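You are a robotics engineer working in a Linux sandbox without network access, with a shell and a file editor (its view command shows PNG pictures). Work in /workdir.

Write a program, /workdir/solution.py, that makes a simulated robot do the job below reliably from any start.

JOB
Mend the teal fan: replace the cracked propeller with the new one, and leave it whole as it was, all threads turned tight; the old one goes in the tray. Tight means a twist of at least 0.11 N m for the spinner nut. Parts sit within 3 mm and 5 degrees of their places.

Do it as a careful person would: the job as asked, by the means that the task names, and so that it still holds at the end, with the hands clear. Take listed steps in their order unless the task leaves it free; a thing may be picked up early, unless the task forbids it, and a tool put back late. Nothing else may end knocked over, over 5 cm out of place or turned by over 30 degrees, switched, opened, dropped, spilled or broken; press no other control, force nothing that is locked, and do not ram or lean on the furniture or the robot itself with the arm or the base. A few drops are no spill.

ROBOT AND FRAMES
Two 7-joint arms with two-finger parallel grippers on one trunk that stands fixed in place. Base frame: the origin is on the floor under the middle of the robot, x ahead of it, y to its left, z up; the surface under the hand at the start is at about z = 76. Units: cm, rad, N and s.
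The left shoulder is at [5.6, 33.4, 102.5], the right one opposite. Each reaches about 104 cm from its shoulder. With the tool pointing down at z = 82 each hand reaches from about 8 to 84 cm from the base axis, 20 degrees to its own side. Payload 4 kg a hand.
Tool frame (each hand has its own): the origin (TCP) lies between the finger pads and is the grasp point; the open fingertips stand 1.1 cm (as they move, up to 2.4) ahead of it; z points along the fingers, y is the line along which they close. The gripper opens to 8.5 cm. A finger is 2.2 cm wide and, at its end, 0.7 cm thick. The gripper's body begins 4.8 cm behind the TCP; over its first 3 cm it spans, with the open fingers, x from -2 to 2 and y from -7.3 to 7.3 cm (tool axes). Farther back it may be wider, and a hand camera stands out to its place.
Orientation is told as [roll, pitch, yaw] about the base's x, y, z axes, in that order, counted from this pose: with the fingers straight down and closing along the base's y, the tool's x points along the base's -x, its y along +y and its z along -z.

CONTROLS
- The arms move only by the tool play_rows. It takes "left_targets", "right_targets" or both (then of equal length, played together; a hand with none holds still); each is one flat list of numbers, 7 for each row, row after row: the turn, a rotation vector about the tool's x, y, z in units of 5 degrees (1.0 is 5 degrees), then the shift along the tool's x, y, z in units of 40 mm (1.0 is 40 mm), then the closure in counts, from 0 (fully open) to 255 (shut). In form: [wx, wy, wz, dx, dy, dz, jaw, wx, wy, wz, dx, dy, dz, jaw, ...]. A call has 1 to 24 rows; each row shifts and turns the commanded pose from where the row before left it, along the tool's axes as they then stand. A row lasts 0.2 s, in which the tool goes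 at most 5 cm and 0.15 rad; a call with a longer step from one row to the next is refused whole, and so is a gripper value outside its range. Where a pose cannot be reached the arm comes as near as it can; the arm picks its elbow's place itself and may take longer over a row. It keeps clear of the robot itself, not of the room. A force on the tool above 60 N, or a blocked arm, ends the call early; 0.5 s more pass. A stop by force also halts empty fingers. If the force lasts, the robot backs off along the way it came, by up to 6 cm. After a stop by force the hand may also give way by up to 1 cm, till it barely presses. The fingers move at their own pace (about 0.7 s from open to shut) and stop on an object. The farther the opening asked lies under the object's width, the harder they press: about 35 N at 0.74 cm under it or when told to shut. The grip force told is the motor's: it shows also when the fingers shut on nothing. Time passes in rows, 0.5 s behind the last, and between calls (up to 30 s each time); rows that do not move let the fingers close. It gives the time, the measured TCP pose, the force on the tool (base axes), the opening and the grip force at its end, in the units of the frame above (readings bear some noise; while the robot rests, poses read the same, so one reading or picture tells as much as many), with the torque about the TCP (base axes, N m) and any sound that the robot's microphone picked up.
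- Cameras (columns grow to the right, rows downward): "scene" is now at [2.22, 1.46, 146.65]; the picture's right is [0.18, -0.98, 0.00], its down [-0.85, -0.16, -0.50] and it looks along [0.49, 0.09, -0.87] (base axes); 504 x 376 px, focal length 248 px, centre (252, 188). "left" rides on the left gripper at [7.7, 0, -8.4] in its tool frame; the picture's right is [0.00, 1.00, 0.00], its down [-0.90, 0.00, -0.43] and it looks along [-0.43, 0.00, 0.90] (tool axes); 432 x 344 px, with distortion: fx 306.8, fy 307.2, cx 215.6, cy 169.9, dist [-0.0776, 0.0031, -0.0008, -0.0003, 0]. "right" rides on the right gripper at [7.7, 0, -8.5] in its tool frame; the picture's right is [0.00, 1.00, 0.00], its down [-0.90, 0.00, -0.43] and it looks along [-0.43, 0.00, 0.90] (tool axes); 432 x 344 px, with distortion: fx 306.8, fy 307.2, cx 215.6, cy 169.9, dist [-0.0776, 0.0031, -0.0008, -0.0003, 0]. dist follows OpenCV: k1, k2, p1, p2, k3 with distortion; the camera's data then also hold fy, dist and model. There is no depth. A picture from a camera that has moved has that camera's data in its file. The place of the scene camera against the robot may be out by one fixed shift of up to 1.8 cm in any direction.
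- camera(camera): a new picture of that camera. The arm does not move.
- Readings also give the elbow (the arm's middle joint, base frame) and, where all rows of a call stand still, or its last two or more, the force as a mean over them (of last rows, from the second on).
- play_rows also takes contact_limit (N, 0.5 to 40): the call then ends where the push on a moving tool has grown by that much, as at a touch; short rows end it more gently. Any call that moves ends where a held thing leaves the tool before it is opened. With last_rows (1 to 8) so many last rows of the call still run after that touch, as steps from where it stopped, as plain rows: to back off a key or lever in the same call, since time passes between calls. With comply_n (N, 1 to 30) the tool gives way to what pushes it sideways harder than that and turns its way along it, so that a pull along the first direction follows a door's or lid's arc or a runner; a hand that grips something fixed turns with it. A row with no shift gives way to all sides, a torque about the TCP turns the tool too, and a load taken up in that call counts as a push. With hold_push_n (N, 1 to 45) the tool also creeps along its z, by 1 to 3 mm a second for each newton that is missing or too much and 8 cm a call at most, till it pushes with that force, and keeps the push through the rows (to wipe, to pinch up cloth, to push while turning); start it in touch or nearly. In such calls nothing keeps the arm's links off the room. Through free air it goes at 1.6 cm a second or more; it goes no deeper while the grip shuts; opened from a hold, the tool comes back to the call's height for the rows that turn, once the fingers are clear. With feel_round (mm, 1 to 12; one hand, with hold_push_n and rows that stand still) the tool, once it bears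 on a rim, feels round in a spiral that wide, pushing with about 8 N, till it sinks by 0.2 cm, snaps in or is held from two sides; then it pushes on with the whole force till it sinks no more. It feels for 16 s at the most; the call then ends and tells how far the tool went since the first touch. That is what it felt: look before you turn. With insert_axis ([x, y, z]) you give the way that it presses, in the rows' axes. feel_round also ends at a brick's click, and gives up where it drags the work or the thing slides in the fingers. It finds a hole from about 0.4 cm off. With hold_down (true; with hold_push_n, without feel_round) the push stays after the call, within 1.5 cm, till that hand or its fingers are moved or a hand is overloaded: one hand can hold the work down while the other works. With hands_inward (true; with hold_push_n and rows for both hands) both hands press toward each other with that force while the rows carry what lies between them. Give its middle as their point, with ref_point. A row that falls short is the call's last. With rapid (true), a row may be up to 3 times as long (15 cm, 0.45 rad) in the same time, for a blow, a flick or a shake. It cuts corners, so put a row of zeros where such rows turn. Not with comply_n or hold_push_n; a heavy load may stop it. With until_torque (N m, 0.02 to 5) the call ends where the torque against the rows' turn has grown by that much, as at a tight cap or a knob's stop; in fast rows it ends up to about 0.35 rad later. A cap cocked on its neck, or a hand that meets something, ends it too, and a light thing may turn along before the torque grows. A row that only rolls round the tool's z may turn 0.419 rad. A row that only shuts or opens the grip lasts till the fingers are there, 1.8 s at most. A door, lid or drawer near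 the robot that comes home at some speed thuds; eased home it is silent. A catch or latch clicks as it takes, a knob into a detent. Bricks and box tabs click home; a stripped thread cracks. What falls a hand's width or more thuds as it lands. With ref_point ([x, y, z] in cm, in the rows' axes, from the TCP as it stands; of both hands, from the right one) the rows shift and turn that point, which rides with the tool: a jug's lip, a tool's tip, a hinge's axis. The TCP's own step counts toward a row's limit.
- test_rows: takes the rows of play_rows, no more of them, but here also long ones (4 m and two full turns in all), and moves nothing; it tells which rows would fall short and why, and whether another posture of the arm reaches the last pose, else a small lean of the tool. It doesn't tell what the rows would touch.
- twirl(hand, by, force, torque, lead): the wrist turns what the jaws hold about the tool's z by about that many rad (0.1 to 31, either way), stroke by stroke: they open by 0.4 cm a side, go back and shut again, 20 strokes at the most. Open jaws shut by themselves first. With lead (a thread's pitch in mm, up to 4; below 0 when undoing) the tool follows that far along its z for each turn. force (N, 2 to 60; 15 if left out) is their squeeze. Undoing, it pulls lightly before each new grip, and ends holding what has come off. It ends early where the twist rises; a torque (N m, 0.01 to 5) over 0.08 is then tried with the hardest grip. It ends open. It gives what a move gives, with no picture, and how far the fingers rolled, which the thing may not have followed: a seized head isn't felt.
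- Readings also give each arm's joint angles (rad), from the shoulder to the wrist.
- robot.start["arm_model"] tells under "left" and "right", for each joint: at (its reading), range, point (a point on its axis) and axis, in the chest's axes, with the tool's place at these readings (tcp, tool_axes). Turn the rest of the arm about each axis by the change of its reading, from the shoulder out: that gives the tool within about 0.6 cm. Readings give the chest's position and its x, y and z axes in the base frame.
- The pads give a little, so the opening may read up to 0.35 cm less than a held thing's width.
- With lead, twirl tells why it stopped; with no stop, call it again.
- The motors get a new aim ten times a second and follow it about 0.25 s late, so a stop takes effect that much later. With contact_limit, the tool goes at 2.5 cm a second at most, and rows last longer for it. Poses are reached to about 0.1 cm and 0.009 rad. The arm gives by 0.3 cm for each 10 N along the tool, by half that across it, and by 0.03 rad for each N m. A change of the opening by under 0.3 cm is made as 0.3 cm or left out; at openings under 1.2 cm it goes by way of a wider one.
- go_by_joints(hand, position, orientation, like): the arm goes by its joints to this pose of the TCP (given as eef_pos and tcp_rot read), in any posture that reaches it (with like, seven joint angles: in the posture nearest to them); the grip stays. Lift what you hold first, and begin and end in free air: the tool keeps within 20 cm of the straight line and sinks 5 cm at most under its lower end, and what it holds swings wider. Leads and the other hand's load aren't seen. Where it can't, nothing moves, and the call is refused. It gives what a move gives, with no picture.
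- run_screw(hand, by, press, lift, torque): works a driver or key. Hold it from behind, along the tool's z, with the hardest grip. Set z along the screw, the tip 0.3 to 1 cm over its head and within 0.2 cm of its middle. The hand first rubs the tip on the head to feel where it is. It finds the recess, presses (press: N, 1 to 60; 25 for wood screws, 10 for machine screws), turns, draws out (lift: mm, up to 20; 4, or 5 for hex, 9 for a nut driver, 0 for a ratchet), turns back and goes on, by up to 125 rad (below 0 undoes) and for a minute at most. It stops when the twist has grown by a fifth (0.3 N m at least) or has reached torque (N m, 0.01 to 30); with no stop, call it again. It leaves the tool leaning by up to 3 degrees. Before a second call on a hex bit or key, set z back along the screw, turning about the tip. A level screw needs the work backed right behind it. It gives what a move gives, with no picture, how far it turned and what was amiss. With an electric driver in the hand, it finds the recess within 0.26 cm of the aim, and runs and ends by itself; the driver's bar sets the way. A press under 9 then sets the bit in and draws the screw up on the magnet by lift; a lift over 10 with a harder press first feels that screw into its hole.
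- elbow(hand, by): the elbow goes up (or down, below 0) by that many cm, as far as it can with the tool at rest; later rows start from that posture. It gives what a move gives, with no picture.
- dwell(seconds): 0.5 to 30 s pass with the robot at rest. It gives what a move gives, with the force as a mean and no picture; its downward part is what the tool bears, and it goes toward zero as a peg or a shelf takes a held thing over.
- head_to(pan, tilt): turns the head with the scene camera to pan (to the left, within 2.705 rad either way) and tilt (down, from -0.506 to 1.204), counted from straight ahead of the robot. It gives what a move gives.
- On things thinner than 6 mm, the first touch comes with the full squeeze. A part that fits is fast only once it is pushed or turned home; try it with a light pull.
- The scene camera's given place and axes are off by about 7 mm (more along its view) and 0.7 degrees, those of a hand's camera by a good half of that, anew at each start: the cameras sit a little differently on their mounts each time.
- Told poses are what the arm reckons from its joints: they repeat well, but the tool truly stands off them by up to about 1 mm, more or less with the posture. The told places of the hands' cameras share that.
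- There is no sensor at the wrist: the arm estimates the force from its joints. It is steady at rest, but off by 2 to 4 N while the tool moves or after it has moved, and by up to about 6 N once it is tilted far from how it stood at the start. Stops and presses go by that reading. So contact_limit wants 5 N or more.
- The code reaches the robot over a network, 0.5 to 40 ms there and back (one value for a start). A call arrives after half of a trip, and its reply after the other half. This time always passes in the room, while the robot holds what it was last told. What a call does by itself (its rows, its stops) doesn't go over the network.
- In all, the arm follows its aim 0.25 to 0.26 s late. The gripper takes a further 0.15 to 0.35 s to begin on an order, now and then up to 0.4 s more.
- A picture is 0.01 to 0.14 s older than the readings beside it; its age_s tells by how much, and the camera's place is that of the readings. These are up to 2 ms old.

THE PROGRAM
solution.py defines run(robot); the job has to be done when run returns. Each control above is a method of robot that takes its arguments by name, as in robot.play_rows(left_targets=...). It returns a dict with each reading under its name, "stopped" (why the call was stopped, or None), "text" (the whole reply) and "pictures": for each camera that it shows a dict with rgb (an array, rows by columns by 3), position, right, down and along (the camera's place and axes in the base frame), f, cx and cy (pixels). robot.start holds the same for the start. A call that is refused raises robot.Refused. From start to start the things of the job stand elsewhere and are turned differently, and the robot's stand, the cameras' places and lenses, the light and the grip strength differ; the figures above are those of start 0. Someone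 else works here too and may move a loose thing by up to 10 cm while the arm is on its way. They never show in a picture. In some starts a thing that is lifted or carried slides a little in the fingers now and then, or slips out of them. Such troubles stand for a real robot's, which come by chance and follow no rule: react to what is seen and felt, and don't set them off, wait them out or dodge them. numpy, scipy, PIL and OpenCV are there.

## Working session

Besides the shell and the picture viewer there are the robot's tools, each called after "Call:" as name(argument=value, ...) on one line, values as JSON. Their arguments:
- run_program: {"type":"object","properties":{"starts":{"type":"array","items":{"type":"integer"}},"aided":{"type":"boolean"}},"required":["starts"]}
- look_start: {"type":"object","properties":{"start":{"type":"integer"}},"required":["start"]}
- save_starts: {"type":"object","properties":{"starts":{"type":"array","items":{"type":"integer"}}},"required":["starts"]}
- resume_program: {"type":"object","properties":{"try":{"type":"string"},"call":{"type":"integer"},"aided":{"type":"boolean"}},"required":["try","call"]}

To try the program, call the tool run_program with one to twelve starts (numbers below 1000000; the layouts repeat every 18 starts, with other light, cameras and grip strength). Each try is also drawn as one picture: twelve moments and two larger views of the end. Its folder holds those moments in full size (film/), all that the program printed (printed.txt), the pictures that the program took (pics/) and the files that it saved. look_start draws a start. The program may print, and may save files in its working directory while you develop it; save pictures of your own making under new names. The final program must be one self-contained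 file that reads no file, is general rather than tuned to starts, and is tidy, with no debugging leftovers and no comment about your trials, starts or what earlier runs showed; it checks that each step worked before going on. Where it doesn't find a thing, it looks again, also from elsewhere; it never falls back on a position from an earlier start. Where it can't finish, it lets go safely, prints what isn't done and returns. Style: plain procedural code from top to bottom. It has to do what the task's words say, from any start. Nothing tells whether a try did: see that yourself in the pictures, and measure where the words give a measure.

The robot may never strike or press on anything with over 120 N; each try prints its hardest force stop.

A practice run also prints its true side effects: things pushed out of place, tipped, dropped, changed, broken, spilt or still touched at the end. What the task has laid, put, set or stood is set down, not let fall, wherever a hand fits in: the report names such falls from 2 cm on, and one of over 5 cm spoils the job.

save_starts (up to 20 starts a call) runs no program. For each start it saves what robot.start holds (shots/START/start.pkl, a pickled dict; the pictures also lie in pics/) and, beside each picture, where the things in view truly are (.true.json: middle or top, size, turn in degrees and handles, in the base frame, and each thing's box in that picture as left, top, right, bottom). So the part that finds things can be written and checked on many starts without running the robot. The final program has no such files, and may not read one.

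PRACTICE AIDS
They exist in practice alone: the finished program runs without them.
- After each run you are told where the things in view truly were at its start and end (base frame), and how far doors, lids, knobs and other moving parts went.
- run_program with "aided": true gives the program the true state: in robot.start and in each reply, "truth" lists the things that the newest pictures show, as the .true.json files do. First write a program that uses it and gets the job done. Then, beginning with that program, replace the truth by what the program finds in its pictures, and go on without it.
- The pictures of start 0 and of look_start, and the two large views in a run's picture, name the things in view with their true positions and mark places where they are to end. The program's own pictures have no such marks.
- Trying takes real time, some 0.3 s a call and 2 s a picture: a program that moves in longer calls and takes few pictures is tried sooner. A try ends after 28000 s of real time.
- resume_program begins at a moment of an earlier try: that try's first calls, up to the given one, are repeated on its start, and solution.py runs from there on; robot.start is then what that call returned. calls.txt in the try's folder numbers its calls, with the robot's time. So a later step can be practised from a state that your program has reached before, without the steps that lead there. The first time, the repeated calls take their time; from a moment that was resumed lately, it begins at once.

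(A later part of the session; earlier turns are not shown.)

View /workdir/v/a.png

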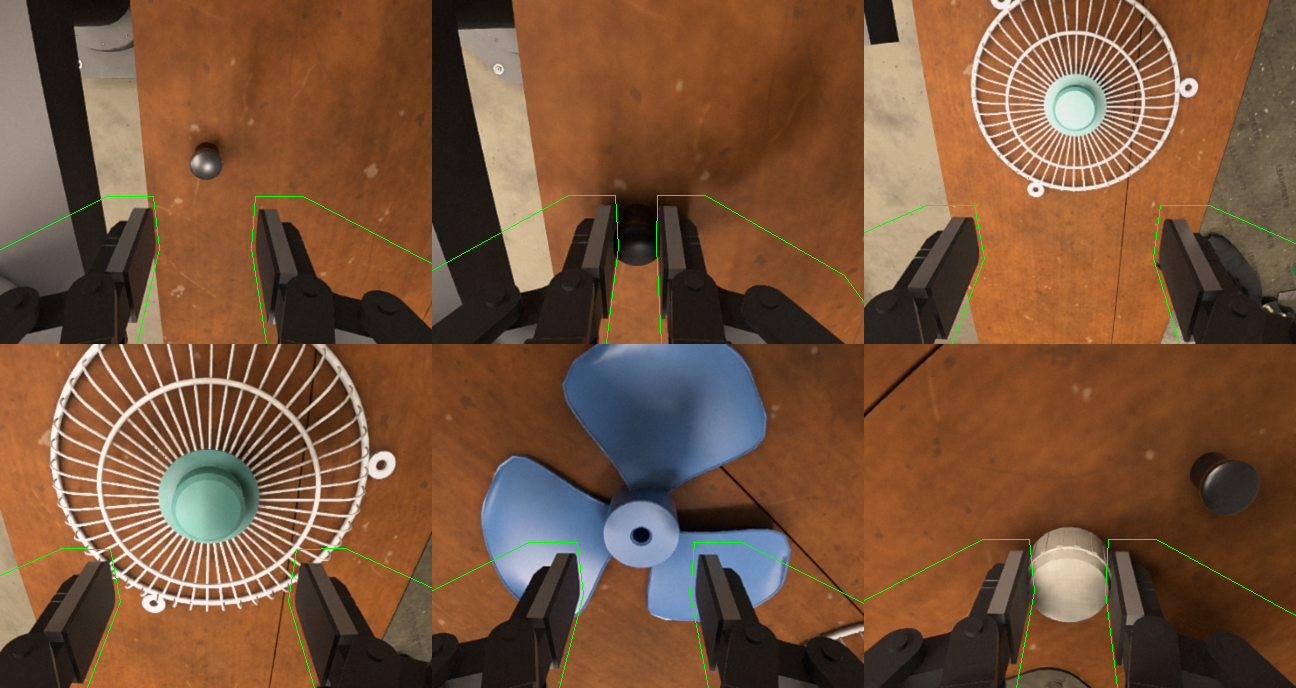

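```bash
cd /workdir/dev; cat build.sh; wc -l part1.py part2.py hooks.py; cat part1.py
```

```text
#!/bin/bash
cd /workdir/dev && cat part1.py part2.py > main.py && python3 -c "import main" && if [ "$1" = final ]; then cp main.py ../solution.py; else cat main.py hooks.py $1 > ../solution.py; fi
  260 part1.py
  740 part2.py
   70 hooks.py
 1070 total
"""Mend the teal fan: take off clips, dome and nut, swap the propeller, and close it again.

Lengths are in cm and angles in rad, in the base frame.  A pose is [x, y, z, roll, pitch, yaw];
the pose of a part is that of the middle of its underside.
"""
import cv2
import numpy as np
from scipy.optimize import least_squares
from scipy.spatial.transform import Rotation

TABLE = 76.0
OVER_FAN = TABLE + 26.5
THIRD = 2 * np.pi / 3
POST_CIRCLE = 12.7
THREAD = 1.25  # mm a turn
TIGHT = 0.19  # N m
SHOULDER = {'left': np.array([5.6, 33.4, 102.5]), 'right': np.array([5.6, -33.4, 102.5])}
MID_YAW = {'left': 2.4, 'right': -2.4}
FINGERS_DOWN = np.diag([-1.0, 1.0, -1.0])

# Hue in degrees, saturation and value from 0 to 255, each as (least, most).
COLOURS = {'teal': ((110, 195), (35, 255), (35, 255)), 'blue': ((198, 240), (40, 255), (25, 255)),
           'yellow': ((35, 65), (60, 175), (50, 255)), 'red': ((-20, 16), (100, 255), (35, 255)),
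           'wood': ((16, 36), (105, 255), (22, 255)), 'pale': ((-60, 300), (0, 85), (85, 255)),
           'grey': ((-60, 300), (0, 105), (0, 235))}

job = {}


class Setback(Exception):
    """A step went wrong in a way that another attempt may put right."""


# ---------------------------------------------------------------- geometry

def level_turn(angle):
    return np.array([[np.cos(angle), -np.sin(angle)], [np.sin(angle), np.cos(angle)]])


def heading(angle):
    return np.array([np.cos(angle), np.sin(angle)])


def disc(radius):
    return circle(radius, 0, 20)[None, :, :2]


def nearest(angle, wanted, period=2 * np.pi):
    """The angle, shifted by whole periods to lie as near as it can to the wanted one."""
    return angle + period * np.round((wanted - angle) / period)


def apart(one, other):
    return np.linalg.norm(np.subtract(one[:2], other[:2]))


# ---------------------------------------------------------------- outlines of the things
# An outline is a list of points [x, y, z, tangent (3), wire width]; a width of 0 marks an edge.

def circle(radius, z, count, wire=0.0, x=0.0, half_arc=np.pi):
    t = ((np.arange(count) + 0.5) / count * 2 - 1) * half_arc
    flat = np.zeros(count)
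    return np.stack([x + radius * np.cos(t), radius * np.sin(t), flat + z,
                     -np.sin(t), np.cos(t), flat, flat + wire], 1)


def line(start, end, count, wire=0.0):
    start, way = np.array(start, float), np.subtract(end, start)
    t = (np.arange(count)[:, None] + 0.5) / count
    return np.c_[start + t * way, np.tile(way / np.linalg.norm(way), (count, 1)), np.full(count, wire)]


def all_round(times, *pieces):
    piece = np.vstack(pieces)
    turns = Rotation.from_euler('z', np.arange(times)[:, None] * 2 * np.pi / times).as_matrix()
    return np.vstack([np.c_[piece[:, :3] @ t.T, piece[:, 3:6] @ t.T, piece[:, 6]] for t in turns])


DOME_RING = circle(7.0, 3.82, 72, 0.3)
DOME_RINGS = np.vstack([DOME_RING, circle(11.44, 0.55, 72, 0.45)])
DOME = np.vstack([DOME_RINGS, circle(1.92, 5.65, 16),
                  all_round(48, line((4.0, 0, 3.7), (8.8, 0, 3.4), 3, 0.15))])
EYELET = np.vstack([circle(1.06, 0.55, 20), circle(0.45, 0.55, 10)])
EYELETS = all_round(3, circle(1.06, 0.6, 16, x=POST_CIRCLE, half_arc=2.4),
                    circle(0.45, 0.6, 8, x=POST_CIRCLE))
CLIPS_ON = all_round(3, circle(0.93, 2.28, 20, x=POST_CIRCLE))
CAGE_RIM = circle(11.45, 0.0, 96, 0.5)
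CAGE = np.vstack([CAGE_RIM, circle(11.7, 0.0, 48), circle(11.2, 0.0, 48),
                  all_round(48, line((7.8, 0, -3.42), (10.0, 0, -3.05), 2, 0.15))])
BRACKETS = all_round(3, line((11.9, 0.92, 0.1), (13.7, 0.92, 0.1), 6),
                     line((11.9, -0.92, 0.1), (13.7, -0.92, 0.1), 6),
                     line((13.75, -0.9, 0.1), (13.75, 0.9, 0.1), 6))
CLIP = np.vstack([circle(0.93, 1.76, 32), circle(0.76, 0.0, 10, half_arc=1.1)])
NUT = np.vstack([circle(1.53, 2.25, 36), circle(1.62, 0.0, 14, half_arc=1.1)])
HUB = np.vstack([circle(1.89, 2.98, 36), circle(0.4, 2.86, 16)])
BLADE = np.array([(1.5, -0.7), (5.3, -4.7), (7.2, -4.4), (9.0, -2.0), (9.4, 0.6), (8.6, 3.0), (6.2, 4.8),
                  (4.6, 4.2), (1.5, 0.7)])
BLADES = np.array([BLADE @ level_turn(k * THIRD).T for k in range(3)])
TRAY = 11.2 * np.array([[(1, 1), (-1, 1), (-1, -1), (1, -1)]])

# Per kind of part: outline, radius, height of the TCP over its underside, width in the fingers,
# opening before the grip, and the heights of its underside on the fan: where it meets the shaft or
# post, where it comes to rest, and where it is home.
KINDS = {
    'clip': dict(outline=CLIP, plain=0.5, radius=1.0, grip=2.75, width=1.85, gape=4.2, meets=17.5, rests=16.48, home=16.3),
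    'nut': dict(outline=NUT, plain=0.5, radius=1.7, grip=3.0, width=3.34, gape=5.6, meets=17.6, rests=16.95, home=16.2),
    'hub': dict(outline=HUB, plain=0.5, radius=9.5, grip=4.25, width=3.72, gape=6.0, meets=17.65, rests=13.22, home=13.22),
    'dome': dict(outline=DOME, plain=0.35, radius=13.8, grip=6.35, width=4.38, gape=7.2, meets=17.4, rests=15.78, home=15.78)}
SPOKE_TURNS = np.linspace(-1, 1, 24) * np.pi / 48
FAN_Z = TABLE + KINDS['dome']['home']


# ---------------------------------------------------------------- pictures

def make_view(picture, mount):
    """A picture with its camera's place and axes, corrected by the error of the camera's mount."""
    axes = np.array([picture['right'], picture['down'], picture['along']], float).T
    return dict(picture=picture, layers={}, at=np.array(picture['position'], float) + axes @ mount[:3],
                axes=axes @ Rotation.from_rotvec(mount[3:]).as_matrix())


def blurred(view, blur):
    return cv2.GaussianBlur(np.asarray(view['picture']['rgb'], np.float32), (0, 0), blur)


def project(view, points):
    """Pixel places and depths of points of the base frame."""
    picture = view['picture']
    seen = (points - view['at']) @ view['axes']
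    depth = np.maximum(seen[..., 2], 0.1)
    x, y = seen[..., 0] / depth, seen[..., 1] / depth
    k1, k2, p1, p2, k3 = picture.get('dist', np.zeros(5))
    r2 = np.minimum(x * x + y * y, 2.0)
    bulge = 1 + r2 * (k1 + r2 * (k2 + r2 * k3))
    u = picture['cx'] + picture['f'] * (x * bulge + 2 * p1 * x * y + p2 * (r2 + 2 * x * x))
    v = picture['cy'] + picture.get('fy', picture['f']) * (y * bulge + 2 * p2 * x * y + p1 * (r2 + 2 * y * y))
    return np.stack([u, v], -1), depth


def sample(image, pixels, outside=0):
    return cv2.remap(image, pixels.astype(np.float32), None, cv2.INTER_LINEAR, borderValue=(outside,) * 4)


def layers(view, blur):
    """The picture's whiteness and its colour gradients, on a log scale so that shade matters little."""
    if blur not in view['layers']:
        image = np.log(blurred(view, blur) + 25)
        view['layers'][blur] = (image.min(2), cv2.Sobel(image, cv2.CV_32F, 1, 0) / 8,
                                cv2.Sobel(image, cv2.CV_32F, 0, 1) / 8)
    return view['layers'][blur]


def evidence(view, outline, poses, blur):
    """For each pose, how plainly the picture shows the outline there, from 0 to 1."""
    turns = Rotation.from_euler('xyz', poses[:, 3:] * [1, 1, 0]) * Rotation.from_euler('z', poses[:, 5:])
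    turns = turns.as_matrix().transpose(0, 2, 1)
    points = outline[:, :3] @ turns + poses[:, None, :3]
    pixels, depth = project(view, points)
    along = project(view, points + 0.05 * outline[:, 3:6] @ turns)[0] - pixels
    across = along[..., ::-1] * [1, -1] / (np.linalg.norm(along, axis=-1, keepdims=True) + 1e-9)
    white, slope_u, slope_v = layers(view, blur)
    total = np.zeros(len(poses))
    wire = outline[:, 6] > 0
    if wire.any():
        half = 0.5 * outline[wire, 6] * view['picture']['f'] / depth[:, wire] + blur + 0.7
        middle, side = pixels[:, wire], across[:, wire] * half[..., None]
        one, other = sample(white, middle + side, 9), sample(white, middle - side, 9)
        ridge = sample(white, middle + 0.2 * side) + sample(white, middle - 0.2 * side) - one - other
        total += np.tanh(np.maximum(ridge - 0.3 * np.abs(one - other), 0) / 0.8).sum(1)
    if not wire.all():
        middle, side = pixels[:, ~wire], across[:, ~wire]
        step = sample(slope_u, middle) * side[..., :1] + sample(slope_v, middle) * side[..., 1:]
        step = np.linalg.norm(step, axis=-1) * (blur + 0.7)
        total += (step / (step + 0.1)).sum(1)
    return total / len(outline)


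def support(views, outline, poses, blur=0.7):
    poses = np.atleast_2d(poses)
    return np.concatenate([np.mean([evidence(view, outline, poses[i:i + 2000], blur) for view in views], 0)
                           for i in range(0, len(poses), 2000)])


def fit(views, outline, pose, spread, blurs=(1.5, 1.0, 0.7)):
    """The pose near the given one at which the outline fits best, and its support there."""
    draws = np.random.default_rng(0)
    pose, scatter = np.array(pose, float), np.diag(np.square(spread, dtype=float))
    for blur in np.repeat(blurs, 4):
        poses = draws.multivariate_normal(pose, scatter, 320, check_valid='ignore', method='eigh')
        best = poses[np.argsort(-support(views, outline, poses, blur))[:24]]
        pose, scatter = best.mean(0), 1.6 * np.cov(best.T)
    return pose, support(views, outline, pose)[0]


def scan(views, outline, pose, reach, step, blur):
    """The pose, shifted over a level grid, at which the outline fits best."""
    shifts = np.arange(-reach, reach + step / 2, step)
    poses = np.tile(np.array(pose, float), (len(shifts) ** 2, 1))
    poses[:, :2] += np.stack(np.meshgrid(shifts, shifts), -1).reshape(-1, 2)
    return poses[support(views, outline, poses, blur).argmax()]


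def best_turn(views, outline, pose, turns):
    """The pose, turned by one of the given angles, that fits best; in doubt, the unturned one."""
    poses = np.tile(pose, (len(turns), 1))
    poses[:, 5] += turns
    return poses[(support(views, outline, poses, 1.0) + 0.04 * (turns == 0)).argmax()]


def fit_guard(views, wires, lugs, pose, spread):
    """Fit a wire guard: its 48 spokes give the fine yaw and its three lugs the coarse one."""
    pose = best_turn(views, wires, pose, SPOKE_TURNS)
    pose = best_turn(views, lugs, pose, np.arange(-8, 8) * np.pi / 24)
    return fit(views, wires, pose, [*spread, 0.005], (1.0, 0.7))


def colour_map(view, colour, centre, z, reach, step):
    """Where a level plane shows the colour, as a grid in x and y, with the places of its cells."""
    shifts = np.arange(-reach, reach + step / 2, step)
    x, y = np.meshgrid(centre[0] + shifts, centre[1] + shifts, indexing='ij')
    places = np.stack([x, y, np.full_like(x, z)], -1)
    hsv = cv2.cvtColor(blurred(view, 0.8) / 255, cv2.COLOR_RGB2HSV) * [1, 255, 255]
    hsv[..., 0] = (hsv[..., 0] + 60) % 360 - 60
    least, most = np.array(COLOURS[colour]).T
    shows = np.all((hsv >= least) & (hsv <= most), -1).astype(np.float32)
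    for finger in view.get('fingers', ()):
        cv2.fillConvexPoly(shows, finger, 0)
    return sample(shows, project(view, places)[0]), places


def match(view, colour, corners, centre, z, reach, step, turns=(0.0,), not_at=()):
    """The pose at which polygons of a colour stand out most from their border, and how well (up to 1)."""
    size = np.linalg.norm(corners, axis=-1).max()
    border = int(np.ceil(min(1.5, 0.7 * size) / step))
    half = int(np.ceil(size / step)) + border + 1
    shows, places = colour_map(view, colour, centre, z, reach + half * step, step)
    for place in not_at:
        shows[np.linalg.norm(places[..., :2] - place[:2], axis=-1) < size + 0.8] = 0
    best = (-2.0, None)
    for turn in turns:
        inside = np.zeros((2 * half + 1,) * 2, np.uint8)
        for polygon in corners @ level_turn(turn).T:
            cv2.fillPoly(inside, [np.round((polygon[:, ::-1] / step + half) * 16).astype(np.int32)], 1, shift=4)
        round_it = cv2.dilate(inside, cv2.getStructuringElement(cv2.MORPH_ELLIPSE, (2 * border + 1,) * 2)) - inside
        scores = cv2.matchTemplate(shows, np.float32(inside / inside.sum() - round_it / round_it.sum()), cv2.TM_CCORR)
        i, j = np.unravel_index(scores.argmax(), scores.shape)
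        if scores[i, j] > best[0]:
            best = (scores[i, j], np.array([*places[i + half, j + half], 0, 0, turn]))
    return best[1], best[0]


def facing(view, pose):
    """The pose of a round part, turned so that its outline's foot is on the camera's side."""
    towards = view['at'][:2] - pose[:2]
    return np.array([*pose[:5], np.arctan2(towards[1], towards[0])])


def blade_angle(view, colour, hub):
    """The yaw of a propeller's blades round its hub."""
    return match(view, colour, BLADES, hub, hub[2] + 1.2, 0.2, 0.2, np.arange(120) * THIRD / 120)[0][5]
```

```bash
cd /workdir/dev; sed -n 1,420p part2.py
```

```text
def pin_down(view, part, guess):
    """The exact pose of a part that stands upright within a centimetre of a guess, or None."""
    kind = part['kind']
    if kind == 'dome':
        pose = scan([view], DOME_RING, guess, 1.2, 0.15, 1.5)
        pose, score = fit_guard([view], DOME, EYELETS, pose, [0.08, 0.08, 0, 0, 0])
    else:
        outline = KINDS[kind]['outline']
        pose = scan([view], outline, facing(view, guess), 1.2 if kind == 'hub' else 0.6, 0.06, 1.0)
        pose, score = fit([view], outline, pose, [0.04, 0.04, 0, 0, 0, 0], (1.0, 0.7))
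        pose[5] = blade_angle(view, part['colour'], pose) if kind == 'hub' else guess[5]
    return pose if score > KINDS[kind]['plain'] else None


def spot(view, part, reach):
    """The pose of a part that stands on the table within reach of its last known place, or None."""
    last = part['pose']
    shape, height, step, turns = {
        'clip': (disc(0.95), 1.6, 0.15, [0]), 'nut': (disc(1.65), 1.7, 0.2, [0]),
        'hub': (BLADES, 1.2, 0.4, np.arange(12) * THIRD / 12), 'dome': (disc(3.0), 4.2, 0.3, [0])}[part['kind']]
    not_at = [other['pose'] for other in job['parts']
              if other is not part and other['kind'] == part['kind'] == 'clip' and other['on'] == 'table']
    for _ in range(5):
        rough, score = match(view, part['colour'], shape, last, last[2] + height, reach, step, turns, not_at)
        if score < 0.35:
            break
        pose = pin_down(view, part, upright(rough, last[2], last[5]))
        if pose is not None:
            return pose
        not_at.append(rough)
    return None


def mount_error(pictures, fan):
    """Work out how a hand camera sits on its mount, from pictures of the dome's ring from several sides.

    Gives the error, the fan's pose, and by how far the pictures still disagree."""
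    mount, ring = np.zeros(6), DOME_RING[:, :3].mean(0)
    for spread, blurs in ((0.5, (2.5, 1.5, 0.7)), (0.1, (1.0, 0.7))):
        seen = []
        for picture in pictures:
            view = make_view(picture, mount)
            pose = fit([view], DOME_RING, fan, [spread, spread, spread, 0, 0, 0], blurs)[0]
            seen.append((pose[:3] + ring - view['at']) @ view['axes'])

        def misses(guess):
            views = [make_view(picture, guess[:6]) for picture in pictures]
            off = [view['at'] + view['axes'] @ place - ring - [*guess[6:], FAN_Z] for view, place in zip(views, seen)]
            return np.r_[np.ravel(off), guess[:3] * 0.08, guess[3:6] * 4.0]

        result = least_squares(misses, np.r_[mount, fan[:2]])
        mount, fan = result.x[:6], np.r_[result.x[6:], fan[2:]]
    return mount, fan, np.abs(result.fun[:-6]).max()


# ---------------------------------------------------------------- the arms

def order(control, **arguments):
    reply = getattr(job['robot'], control)(**arguments)
    if 'right_eef_pos' in reply:
        job['reading'] = reply
    return reply


def look(camera):
    """A new view; that of a hand's camera comes with the outlines of its fingers."""
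    view = make_view(order('camera', camera=camera)['pictures'][camera], job['mount'][camera])
    if camera != 'scene':
        tool, half = measured(camera), job['reading'][camera + '_width'] / 2
        tip = 2.5 - 1.2 * (half / 4.25) ** 3
        corners = np.array([(x, half + y, z) for x in (-1.3, 1.3)
                            for y, z in ((-0.1, tip), (1.8, tip), (5, -2), (5, -6), (-0.1, -6))])
        view['fingers'] = [
            cv2.convexHull(np.int32(project(view, tool[:3] + corners * [1, side, 1] @ tool_axes(tool).T)[0]))
            for side in (-1, 1)]
    return view


def tool_axes(pose):
    return Rotation.from_euler('xyz', pose[3:]).as_matrix() @ FINGERS_DOWN


def measured(hand):
    """The tool's pose as read, its yaw counted on from the turn of the last joint."""
    reading = job['reading']
    pose = np.r_[reading[hand + '_eef_pos'], reading[hand + '_tcp_rot']]
    wound = reading[hand + '_joint angles'][6] - 2.45
    pose[5] = nearest(pose[5], wound if hand == 'right' else -wound)
    return pose


def upright(place, z, yaw):
    return np.array([place[0], place[1], z, 0, 0, yaw])


def raised(pose, by):
    return pose + [0, 0, by, 0, 0, 0]


def ceiling(hand, place):
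    """The greatest height at which the hand, pointing down, reaches a place."""
    return SHOULDER[hand][2] - 31 + np.sqrt(max(73.0 ** 2 - apart(place, SHOULDER[hand]) ** 2, 0))


def check_hold(hand):
    part = job['held'][hand]
    if part and job['reading'][hand + '_width'] < KINDS[part['kind']]['width'] - 0.7:
        part['pose'] = upright(measured(hand), TABLE, part['pose'][5])
        part['on'], job['held'][hand] = 'lost', None
        raise Setback(f"the {part['name']} has slipped out of the fingers")


def move(hand, goal, step=3.5, **stops):
    """Go straight to a pose.  Gives the reply, which tells if one of the given stops ended the move."""
    start, goal = job['aim'][hand], np.array(goal, float)
    way = goal - start
    length = np.linalg.norm(way[:3])
    count = int(max(1, np.ceil(length / step), np.ceil(np.linalg.norm(way[3:]) / 0.13)))
    poses = [start + way * i / count for i in range(count + 1)] + [goal, goal]
    rows = []
    for here, there in zip(poses, poses[1:]):
        back = tool_axes(here).T
        turn = Rotation.from_matrix(back @ tool_axes(there)).as_rotvec()
        rows.append([*np.degrees(turn) / 5, *back @ (there - here)[:3] / 4, job['jaw'][hand]])
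    for i in range(0, len(rows), 24):
        reply = order('play_rows', **{hand + '_targets': np.ravel(rows[i:i + 24]).tolist()}, **stops)
        if reply['stopped']:
            break
    here = measured(hand)
    touched = bool(stops) and 'as much as was asked' in str(reply['stopped'])
    if touched:
        job['aim'][hand] = start + way * ((here - start)[:3] @ way[:3]) / length ** 2
    elif reply['stopped']:
        job['aim'][hand] = here
        order('dwell', seconds=1.0)
    elif stops or np.linalg.norm((here - goal)[:3]) > 1.0:
        job['aim'][hand] = goal
    else:
        trust = np.repeat([min(0.35 + length / 25, 1.0), 0.35], 3)
        job['aim'][hand] = goal + trust * (here - goal)
    check_hold(hand)
    if reply['stopped'] and not touched:
        raise Setback(f"the {hand} hand was stopped: {reply['stopped']}")
    if not touched and np.linalg.norm((here - goal)[:3]) > 1.0:
        raise Setback(f'the {hand} hand fell short of {np.round(goal[:3])}')
    return reply


def travel(hand, goal):
    """Go to a pose by rising, crossing at a safe height and sinking."""
    start, fan = job['aim'][hand], job['fan']
    if apart(start, goal) > 1.0 or abs(goal[5] - start[5]) > 0.2:
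        passes = min(apart(start + (goal - start) * share, fan) for share in np.linspace(0, 1, 21))
        level = OVER_FAN if passes < 30 else TABLE + 13
        if start[2] < level - 0.5:
            move(hand, raised(start, min(level, ceiling(hand, start)) - start[2]))
        over = raised(goal, max(min(level, ceiling(hand, goal)) - goal[2], 0))
        move(hand, over)
        if over[2] - goal[2] < 0.1:
            return
    move(hand, goal)


def hover(hand, place, z, yaw):
    """Go over a place, as near to the height as the arm reaches, and look."""
    travel(hand, upright(place, min(z, ceiling(hand, place)), yaw))
    return look(hand)


def set_jaw(hand, opening):
    job['jaw'][hand] = float(np.clip(255 * (1 - opening / 8.55), 0, 255))
    return order('play_rows', **{hand + '_targets': [0, 0, 0, 0, 0, 0, job['jaw'][hand]]})[hand + '_width']


def twirl(hand, by, torque):
    """Turn the nut along its thread; gives how far the fingers rolled and why they stopped."""
    reply = order('twirl', hand=hand, by=by, force=20, torque=torque, lead=float(np.copysign(THREAD, by)))
    job['aim'][hand] = measured(hand)
    holds = reply[hand + '_finger_force'] > 8
    job['jaw'][hand] = 255.0 if holds else 255 * (1 - reply[hand + '_width'] / 8.55)
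    return float(reply.get('fingers rolled', 0)), str(reply['stopped'] or '')


def stand_aside(hand):
    side = 1 if hand == 'left' else -1
    y = side * max(45, side * job['fan'][1] + 42)
    travel(hand, upright((36, y), OVER_FAN + 6, side * np.pi / 2))


def clear_yaw(hand, place, wanted, period):
    """Of the yaws a whole number of periods from the wanted one, the nearest that keeps the hand off the fan."""
    best = (np.inf, wanted)
    for yaw in wanted + period * np.arange(-24, 25):
        if abs(yaw - MID_YAW[hand]) < 2.1:
            corners = place[:2] + np.array([(-11, 3), (-11, -3), (0, 8), (0, -8), (5, 0)]) @ level_turn(yaw).T
            room = min(apart(corner, job['fan']) for corner in corners) - 15
            best = min(best, (abs(yaw - wanted) + 3 * max(-room, 0), yaw))
    return best[1]


# ---------------------------------------------------------------- finding things

def glance(pan):
    order('head_to', pan=float(pan), tilt=1.0)
    order('dwell', seconds=0.5)
    return look('scene')


def glances():
    """Pictures from the head: first as it stands, then turned to several sides."""
    yield look('scene')
    for pan in (0.0, -0.6, 0.6):
        yield glance(pan)


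def sight_fan():
    """The rough pose of the closed fan: a teal knob in the middle of two wire rings."""
    for view in glances():
        refuted = []
        for _ in range(6):
            knob = match(view, 'teal', disc(2.7), (45, 0), FAN_Z + 4.6, 50, 0.4, not_at=refuted)[0]
            pose, score = fit([view], DOME_RINGS, upright(knob, FAN_Z, 0), [0.4, 0.4, 0.8, 0, 0, 0])
            if score > 0.28:
                return upright(knob, FAN_Z, 0)
            refuted.append(knob)
    raise Setback("the fan isn't to be seen")


def sight(name, colour, shape, z, period):
    """The rough pose of a large coloured thing, from the head."""
    for view in glances():
        pose, score = match(view, colour, shape, (45, 0), z, 85, 0.5, np.arange(12) * period / 12)
        if score > 0.4:
            return pose
    raise Setback(f"the {name} isn't to be seen")


def calibrate(hand):
    """Look at the closed fan from several sides, for the camera's mount and the fan's pose."""
    side = np.sign(MID_YAW[hand])
    for _ in range(3):
        view = hover(hand, job['fan'], OVER_FAN + 7.5, side * 0.5)
        rough = scan([view], DOME_RING, job['fan'], 14, 0.25, 2.0)
        pose, score = fit([view], DOME_RING, rough, [0.2, 0.2, 0.4, 0, 0, 0])
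        if score < 0.4:
            raise Setback("the dome isn't where it was seen from afar")
        moved, job['fan'] = apart(pose, job['fan']), upright(pose, FAN_Z, job['fan'][5])
        if moved < 5:
            break
    fan = job['fan']
    pictures = [view['picture']]
    for shift, rise, yaw in (((0, 0), 0.5, 1.5), ((0, 0), 7.5, 2.5), ((0, 0), 0.5, 3.5), ((0, 0), 7.5, 4.3),
                             ((2, 6 * side), 5.5, 3.1)):
        pictures.append(hover(hand, fan[:2] + shift, OVER_FAN + rise, side * yaw)['picture'])
    mount, fan, disagreement = mount_error(pictures, fan)
    if disagreement > 0.15:
        raise Setback(f"the {hand} camera's pictures of the fan disagree")
    job['mount'][hand] = mount
    views = [make_view(picture, mount) for picture in pictures]
    job['fan'] = fit_guard(views, DOME, np.vstack([EYELETS, CLIPS_ON]), fan, [0.03, 0.03, 0, 0, 0])[0]


def measure_fan(hand):
    """Measure the fan's pose anew from two sides, following it if it has been moved."""
    closed = job['dome']['on'] == 'fan'
    ring, wires, lugs = (DOME_RING, DOME, np.vstack([EYELETS, CLIPS_ON])) if closed else (CAGE_RIM, CAGE, BRACKETS)
    yaws = sorted(MID_YAW[hand] + np.array([-1.2, 1.2]), key=lambda yaw: abs(yaw - job['aim'][hand][5]))
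    for _ in range(3):
        views = [hover(hand, job['fan'], OVER_FAN + 4, yaw) for yaw in yaws]
        pose = scan(views, ring, job['fan'], 1.0, 0.1, 1.0)
        if support(views, ring, pose)[0] < 0.3:
            pose = scan(views, ring, job['fan'], 14, 0.25, 2.0)
            pose = scan(views, ring, pose, 0.5, 0.1, 1.0)
        pose, score = fit_guard(views, wires, lugs, pose, [0.06, 0.06, 0, 0, 0])
        if score < 0.25:
            break
        moved, job['fan'] = apart(pose, job['fan']), pose
        if moved < 2:
            return views
    raise Setback("the fan isn't where it was")


def place_on_fan(part, height='home'):
    """The pose that a part has on the fan."""
    fan = job['fan']
    place = fan[:2] + part['circle'] * heading(fan[5] + part['turn'])
    return upright(place, TABLE + KINDS[part['kind']][height], fan[5] + part['turn'])


def survey_table():
    """Map the bare wood on the right of the fan, where parts can be set down."""
    fan, wood = job['fan'], 0
    for shift in (24, 50):
        view = hover('right', (42, fan[1] - shift), OVER_FAN + 8, -np.pi / 2)
        shows, places = colour_map(view, 'wood', (40, fan[1] - 45), TABLE, 50, 0.5)
        wood = np.maximum(wood, shows)
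    bare = cv2.medianBlur(np.uint8(wood > 0.5), 7)
    job['room'] = 0.5 * cv2.distanceTransform(np.pad(bare, 1), cv2.DIST_L2, 5)[1:-1, 1:-1]
    job['places'] = places[..., :2]


def free_place(part):
    """A place on the table with room for the part and the fingers, handy to the fan."""
    places, radius = job['places'], KINDS[part['kind']]['radius']

    def distance(pose):
        return np.linalg.norm(places - pose[:2], axis=-1)

    room = np.minimum(job['room'], distance(job['fan']) - (17 if radius > 5 else 23))
    for other in job['parts']:
        taken = other['pose'] if other['on'] == 'table' else other.get('parking')
        if other is not part and taken is not None:
            room = np.minimum(room, distance(taken) - KINDS[other['kind']]['radius'])
    reach = distance(SHOULDER['right'])
    merit = np.minimum(room - radius, 3 if radius > 5 else 6) - 0.04 * distance(job['fan'])
    merit[(reach < 32) | (reach > 61)] = -np.inf
    best = np.unravel_index(merit.argmax(), merit.shape)
    if room[best] < (0.8 * radius if radius > 5 else 4):
        raise Setback(f"there is no room on the table for the {part['name']}")
    return places[best]


def find(hand, part):
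    """Find a loose part: where it was last seen, else from higher up and from the sides."""
    last = part['pose']
    for shift in ((0, 0), (0, 14), (0, -14), (12, 0), (-10, 0)):
        place = last[:2] + shift
        if ceiling(hand, place) > OVER_FAN:
            view = hover(hand, place, OVER_FAN, MID_YAW[hand])
            pose = spot(view, part, 16 + np.abs(shift).max())
            if pose is not None:
                part['pose'], part['on'] = pose, 'table'
                return
    if part['kind'] == 'hub':
        rough = sight(part['name'], part['colour'], BLADES, TABLE + 1.2, THIRD)
        part['pose'] = upright(rough, TABLE, rough[5])
    raise Setback(f"the {part['name']} isn't where it was")


def find_tray():
    for _ in range(3):
        view = hover('left', job['tray'][:2] - (0, 7), OVER_FAN + 4, np.pi / 2)
        pose, score = match(view, 'red', TRAY, job['tray'], TABLE + 3.4, 14, 0.25, np.arange(30) * np.pi / 60)
        if score < 0.55:
            pose = sight('tray', 'red', TRAY, TABLE + 3, np.pi / 2)
        moved, job['tray'] = apart(pose, job['tray']), pose
        if score >= 0.55 and moved < 4:
            return
    raise Setback("the tray isn't where it was")


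# ---------------------------------------------------------------- handling parts

def held_pose(hand):
    """The pose of the held part, going by the hand."""
    part, tool = job['held'][hand], measured(hand)
    turn = tool_axes(tool) @ part['turn_in_hand']
    yaw, pitch, roll = Rotation.from_matrix(turn).as_euler('zyx')
    return np.array([*(tool[:3] + tool_axes(tool) @ part['place_in_hand']), roll, pitch, yaw])


def note_hold(hand, part, pose):
    """Note that the hand holds the part, and how, given the part's present pose."""
    tool = measured(hand)
    part['place_in_hand'] = tool_axes(tool).T @ (pose - tool)[:3]
    part['turn_in_hand'] = tool_axes(tool).T @ Rotation.from_euler('zyx', pose[:2:-1]).as_matrix()
    part['on'], job['held'][hand] = 'hand', part


def tool_for(hand, pose, yaw):
    """The tool's pose, near the given yaw, that brings the held part upright to a pose."""
    part = job['held'][hand]
    axes = Rotation.from_euler('z', pose[5]).as_matrix() @ part['turn_in_hand'].T
    angles = Rotation.from_matrix(axes @ FINGERS_DOWN).as_euler('xyz')
    period = {'dome': 2 * np.pi, 'hub': THIRD}.get(part['kind'])
    turn = nearest(angles[2], yaw, period) - angles[2] if period else yaw - angles[2]
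    axes = Rotation.from_euler('z', turn).as_matrix() @ axes
    return np.r_[pose[:3] - axes @ part['place_in_hand'], angles + [0, 0, turn]]


def look_in_hand(hand):
    """See how the held part lies in the fingers; gives the picture and how far the part has slid."""
    part, view, expected = job['held'][hand], look(hand), held_pose(hand)
    if part['kind'] == 'dome':
        pose = fit([view], DOME_RING, expected, [0.2, 0.2, 0.3, 0.02, 0.02, 0], (2.5, 1.5, 1.0))[0]
        pose = best_turn([view], DOME, pose, SPOKE_TURNS)
        pose, score = fit([view], DOME, pose, [0.04, 0.04, 0.04, 0.005, 0.005, 0.005], (1.0, 0.7))
        slid = max(np.linalg.norm((pose - expected)[:3]), POST_CIRCLE * abs(pose[5] - expected[5]))
    else:
        outline = KINDS[part['kind']]['outline']
        pose = scan([view], outline, facing(view, expected), 0.8, 0.05, 1.0)
        pose, score = fit([view], outline, pose, [0.03, 0.03, 0, 0, 0, 0], (1.0, 0.7))
        pose[5], slid = expected[5], apart(pose, expected)
    if score < 0.8 * KINDS[part['kind']]['plain']:
        return view, np.inf
    note_hold(hand, part, pose)
    return view, slid


def reach_for(hand, part, yaw):
    """Bring the open fingers down round a part, watching that it stays where it is."""
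    kind = KINDS[part['kind']]
    set_jaw(hand, kind['gape'])
    for _ in range(4):
        pose = part['pose']
        rise = 4.5 if kind['radius'] < 5 or part['on'] == 'fan' else 10
        view = hover(hand, pose, pose[2] + kind['grip'] + rise, yaw)
        seen = pin_down(view, part, pose) if part['on'] == 'fan' else spot(view, part, 8)
        if seen is None:
            return False
        part['pose'] = seen
        if apart(seen, pose) < 0.8:
            break
    grasp = upright(part['pose'], part['pose'][2] + kind['grip'], yaw)
    move(hand, raised(grasp, 4.0))
    if move(hand, grasp, 0.45, contact_limit=9)['stopped']:
        raise Setback(f"the fingers met something on their way down to the {part['name']}")
    return True
```

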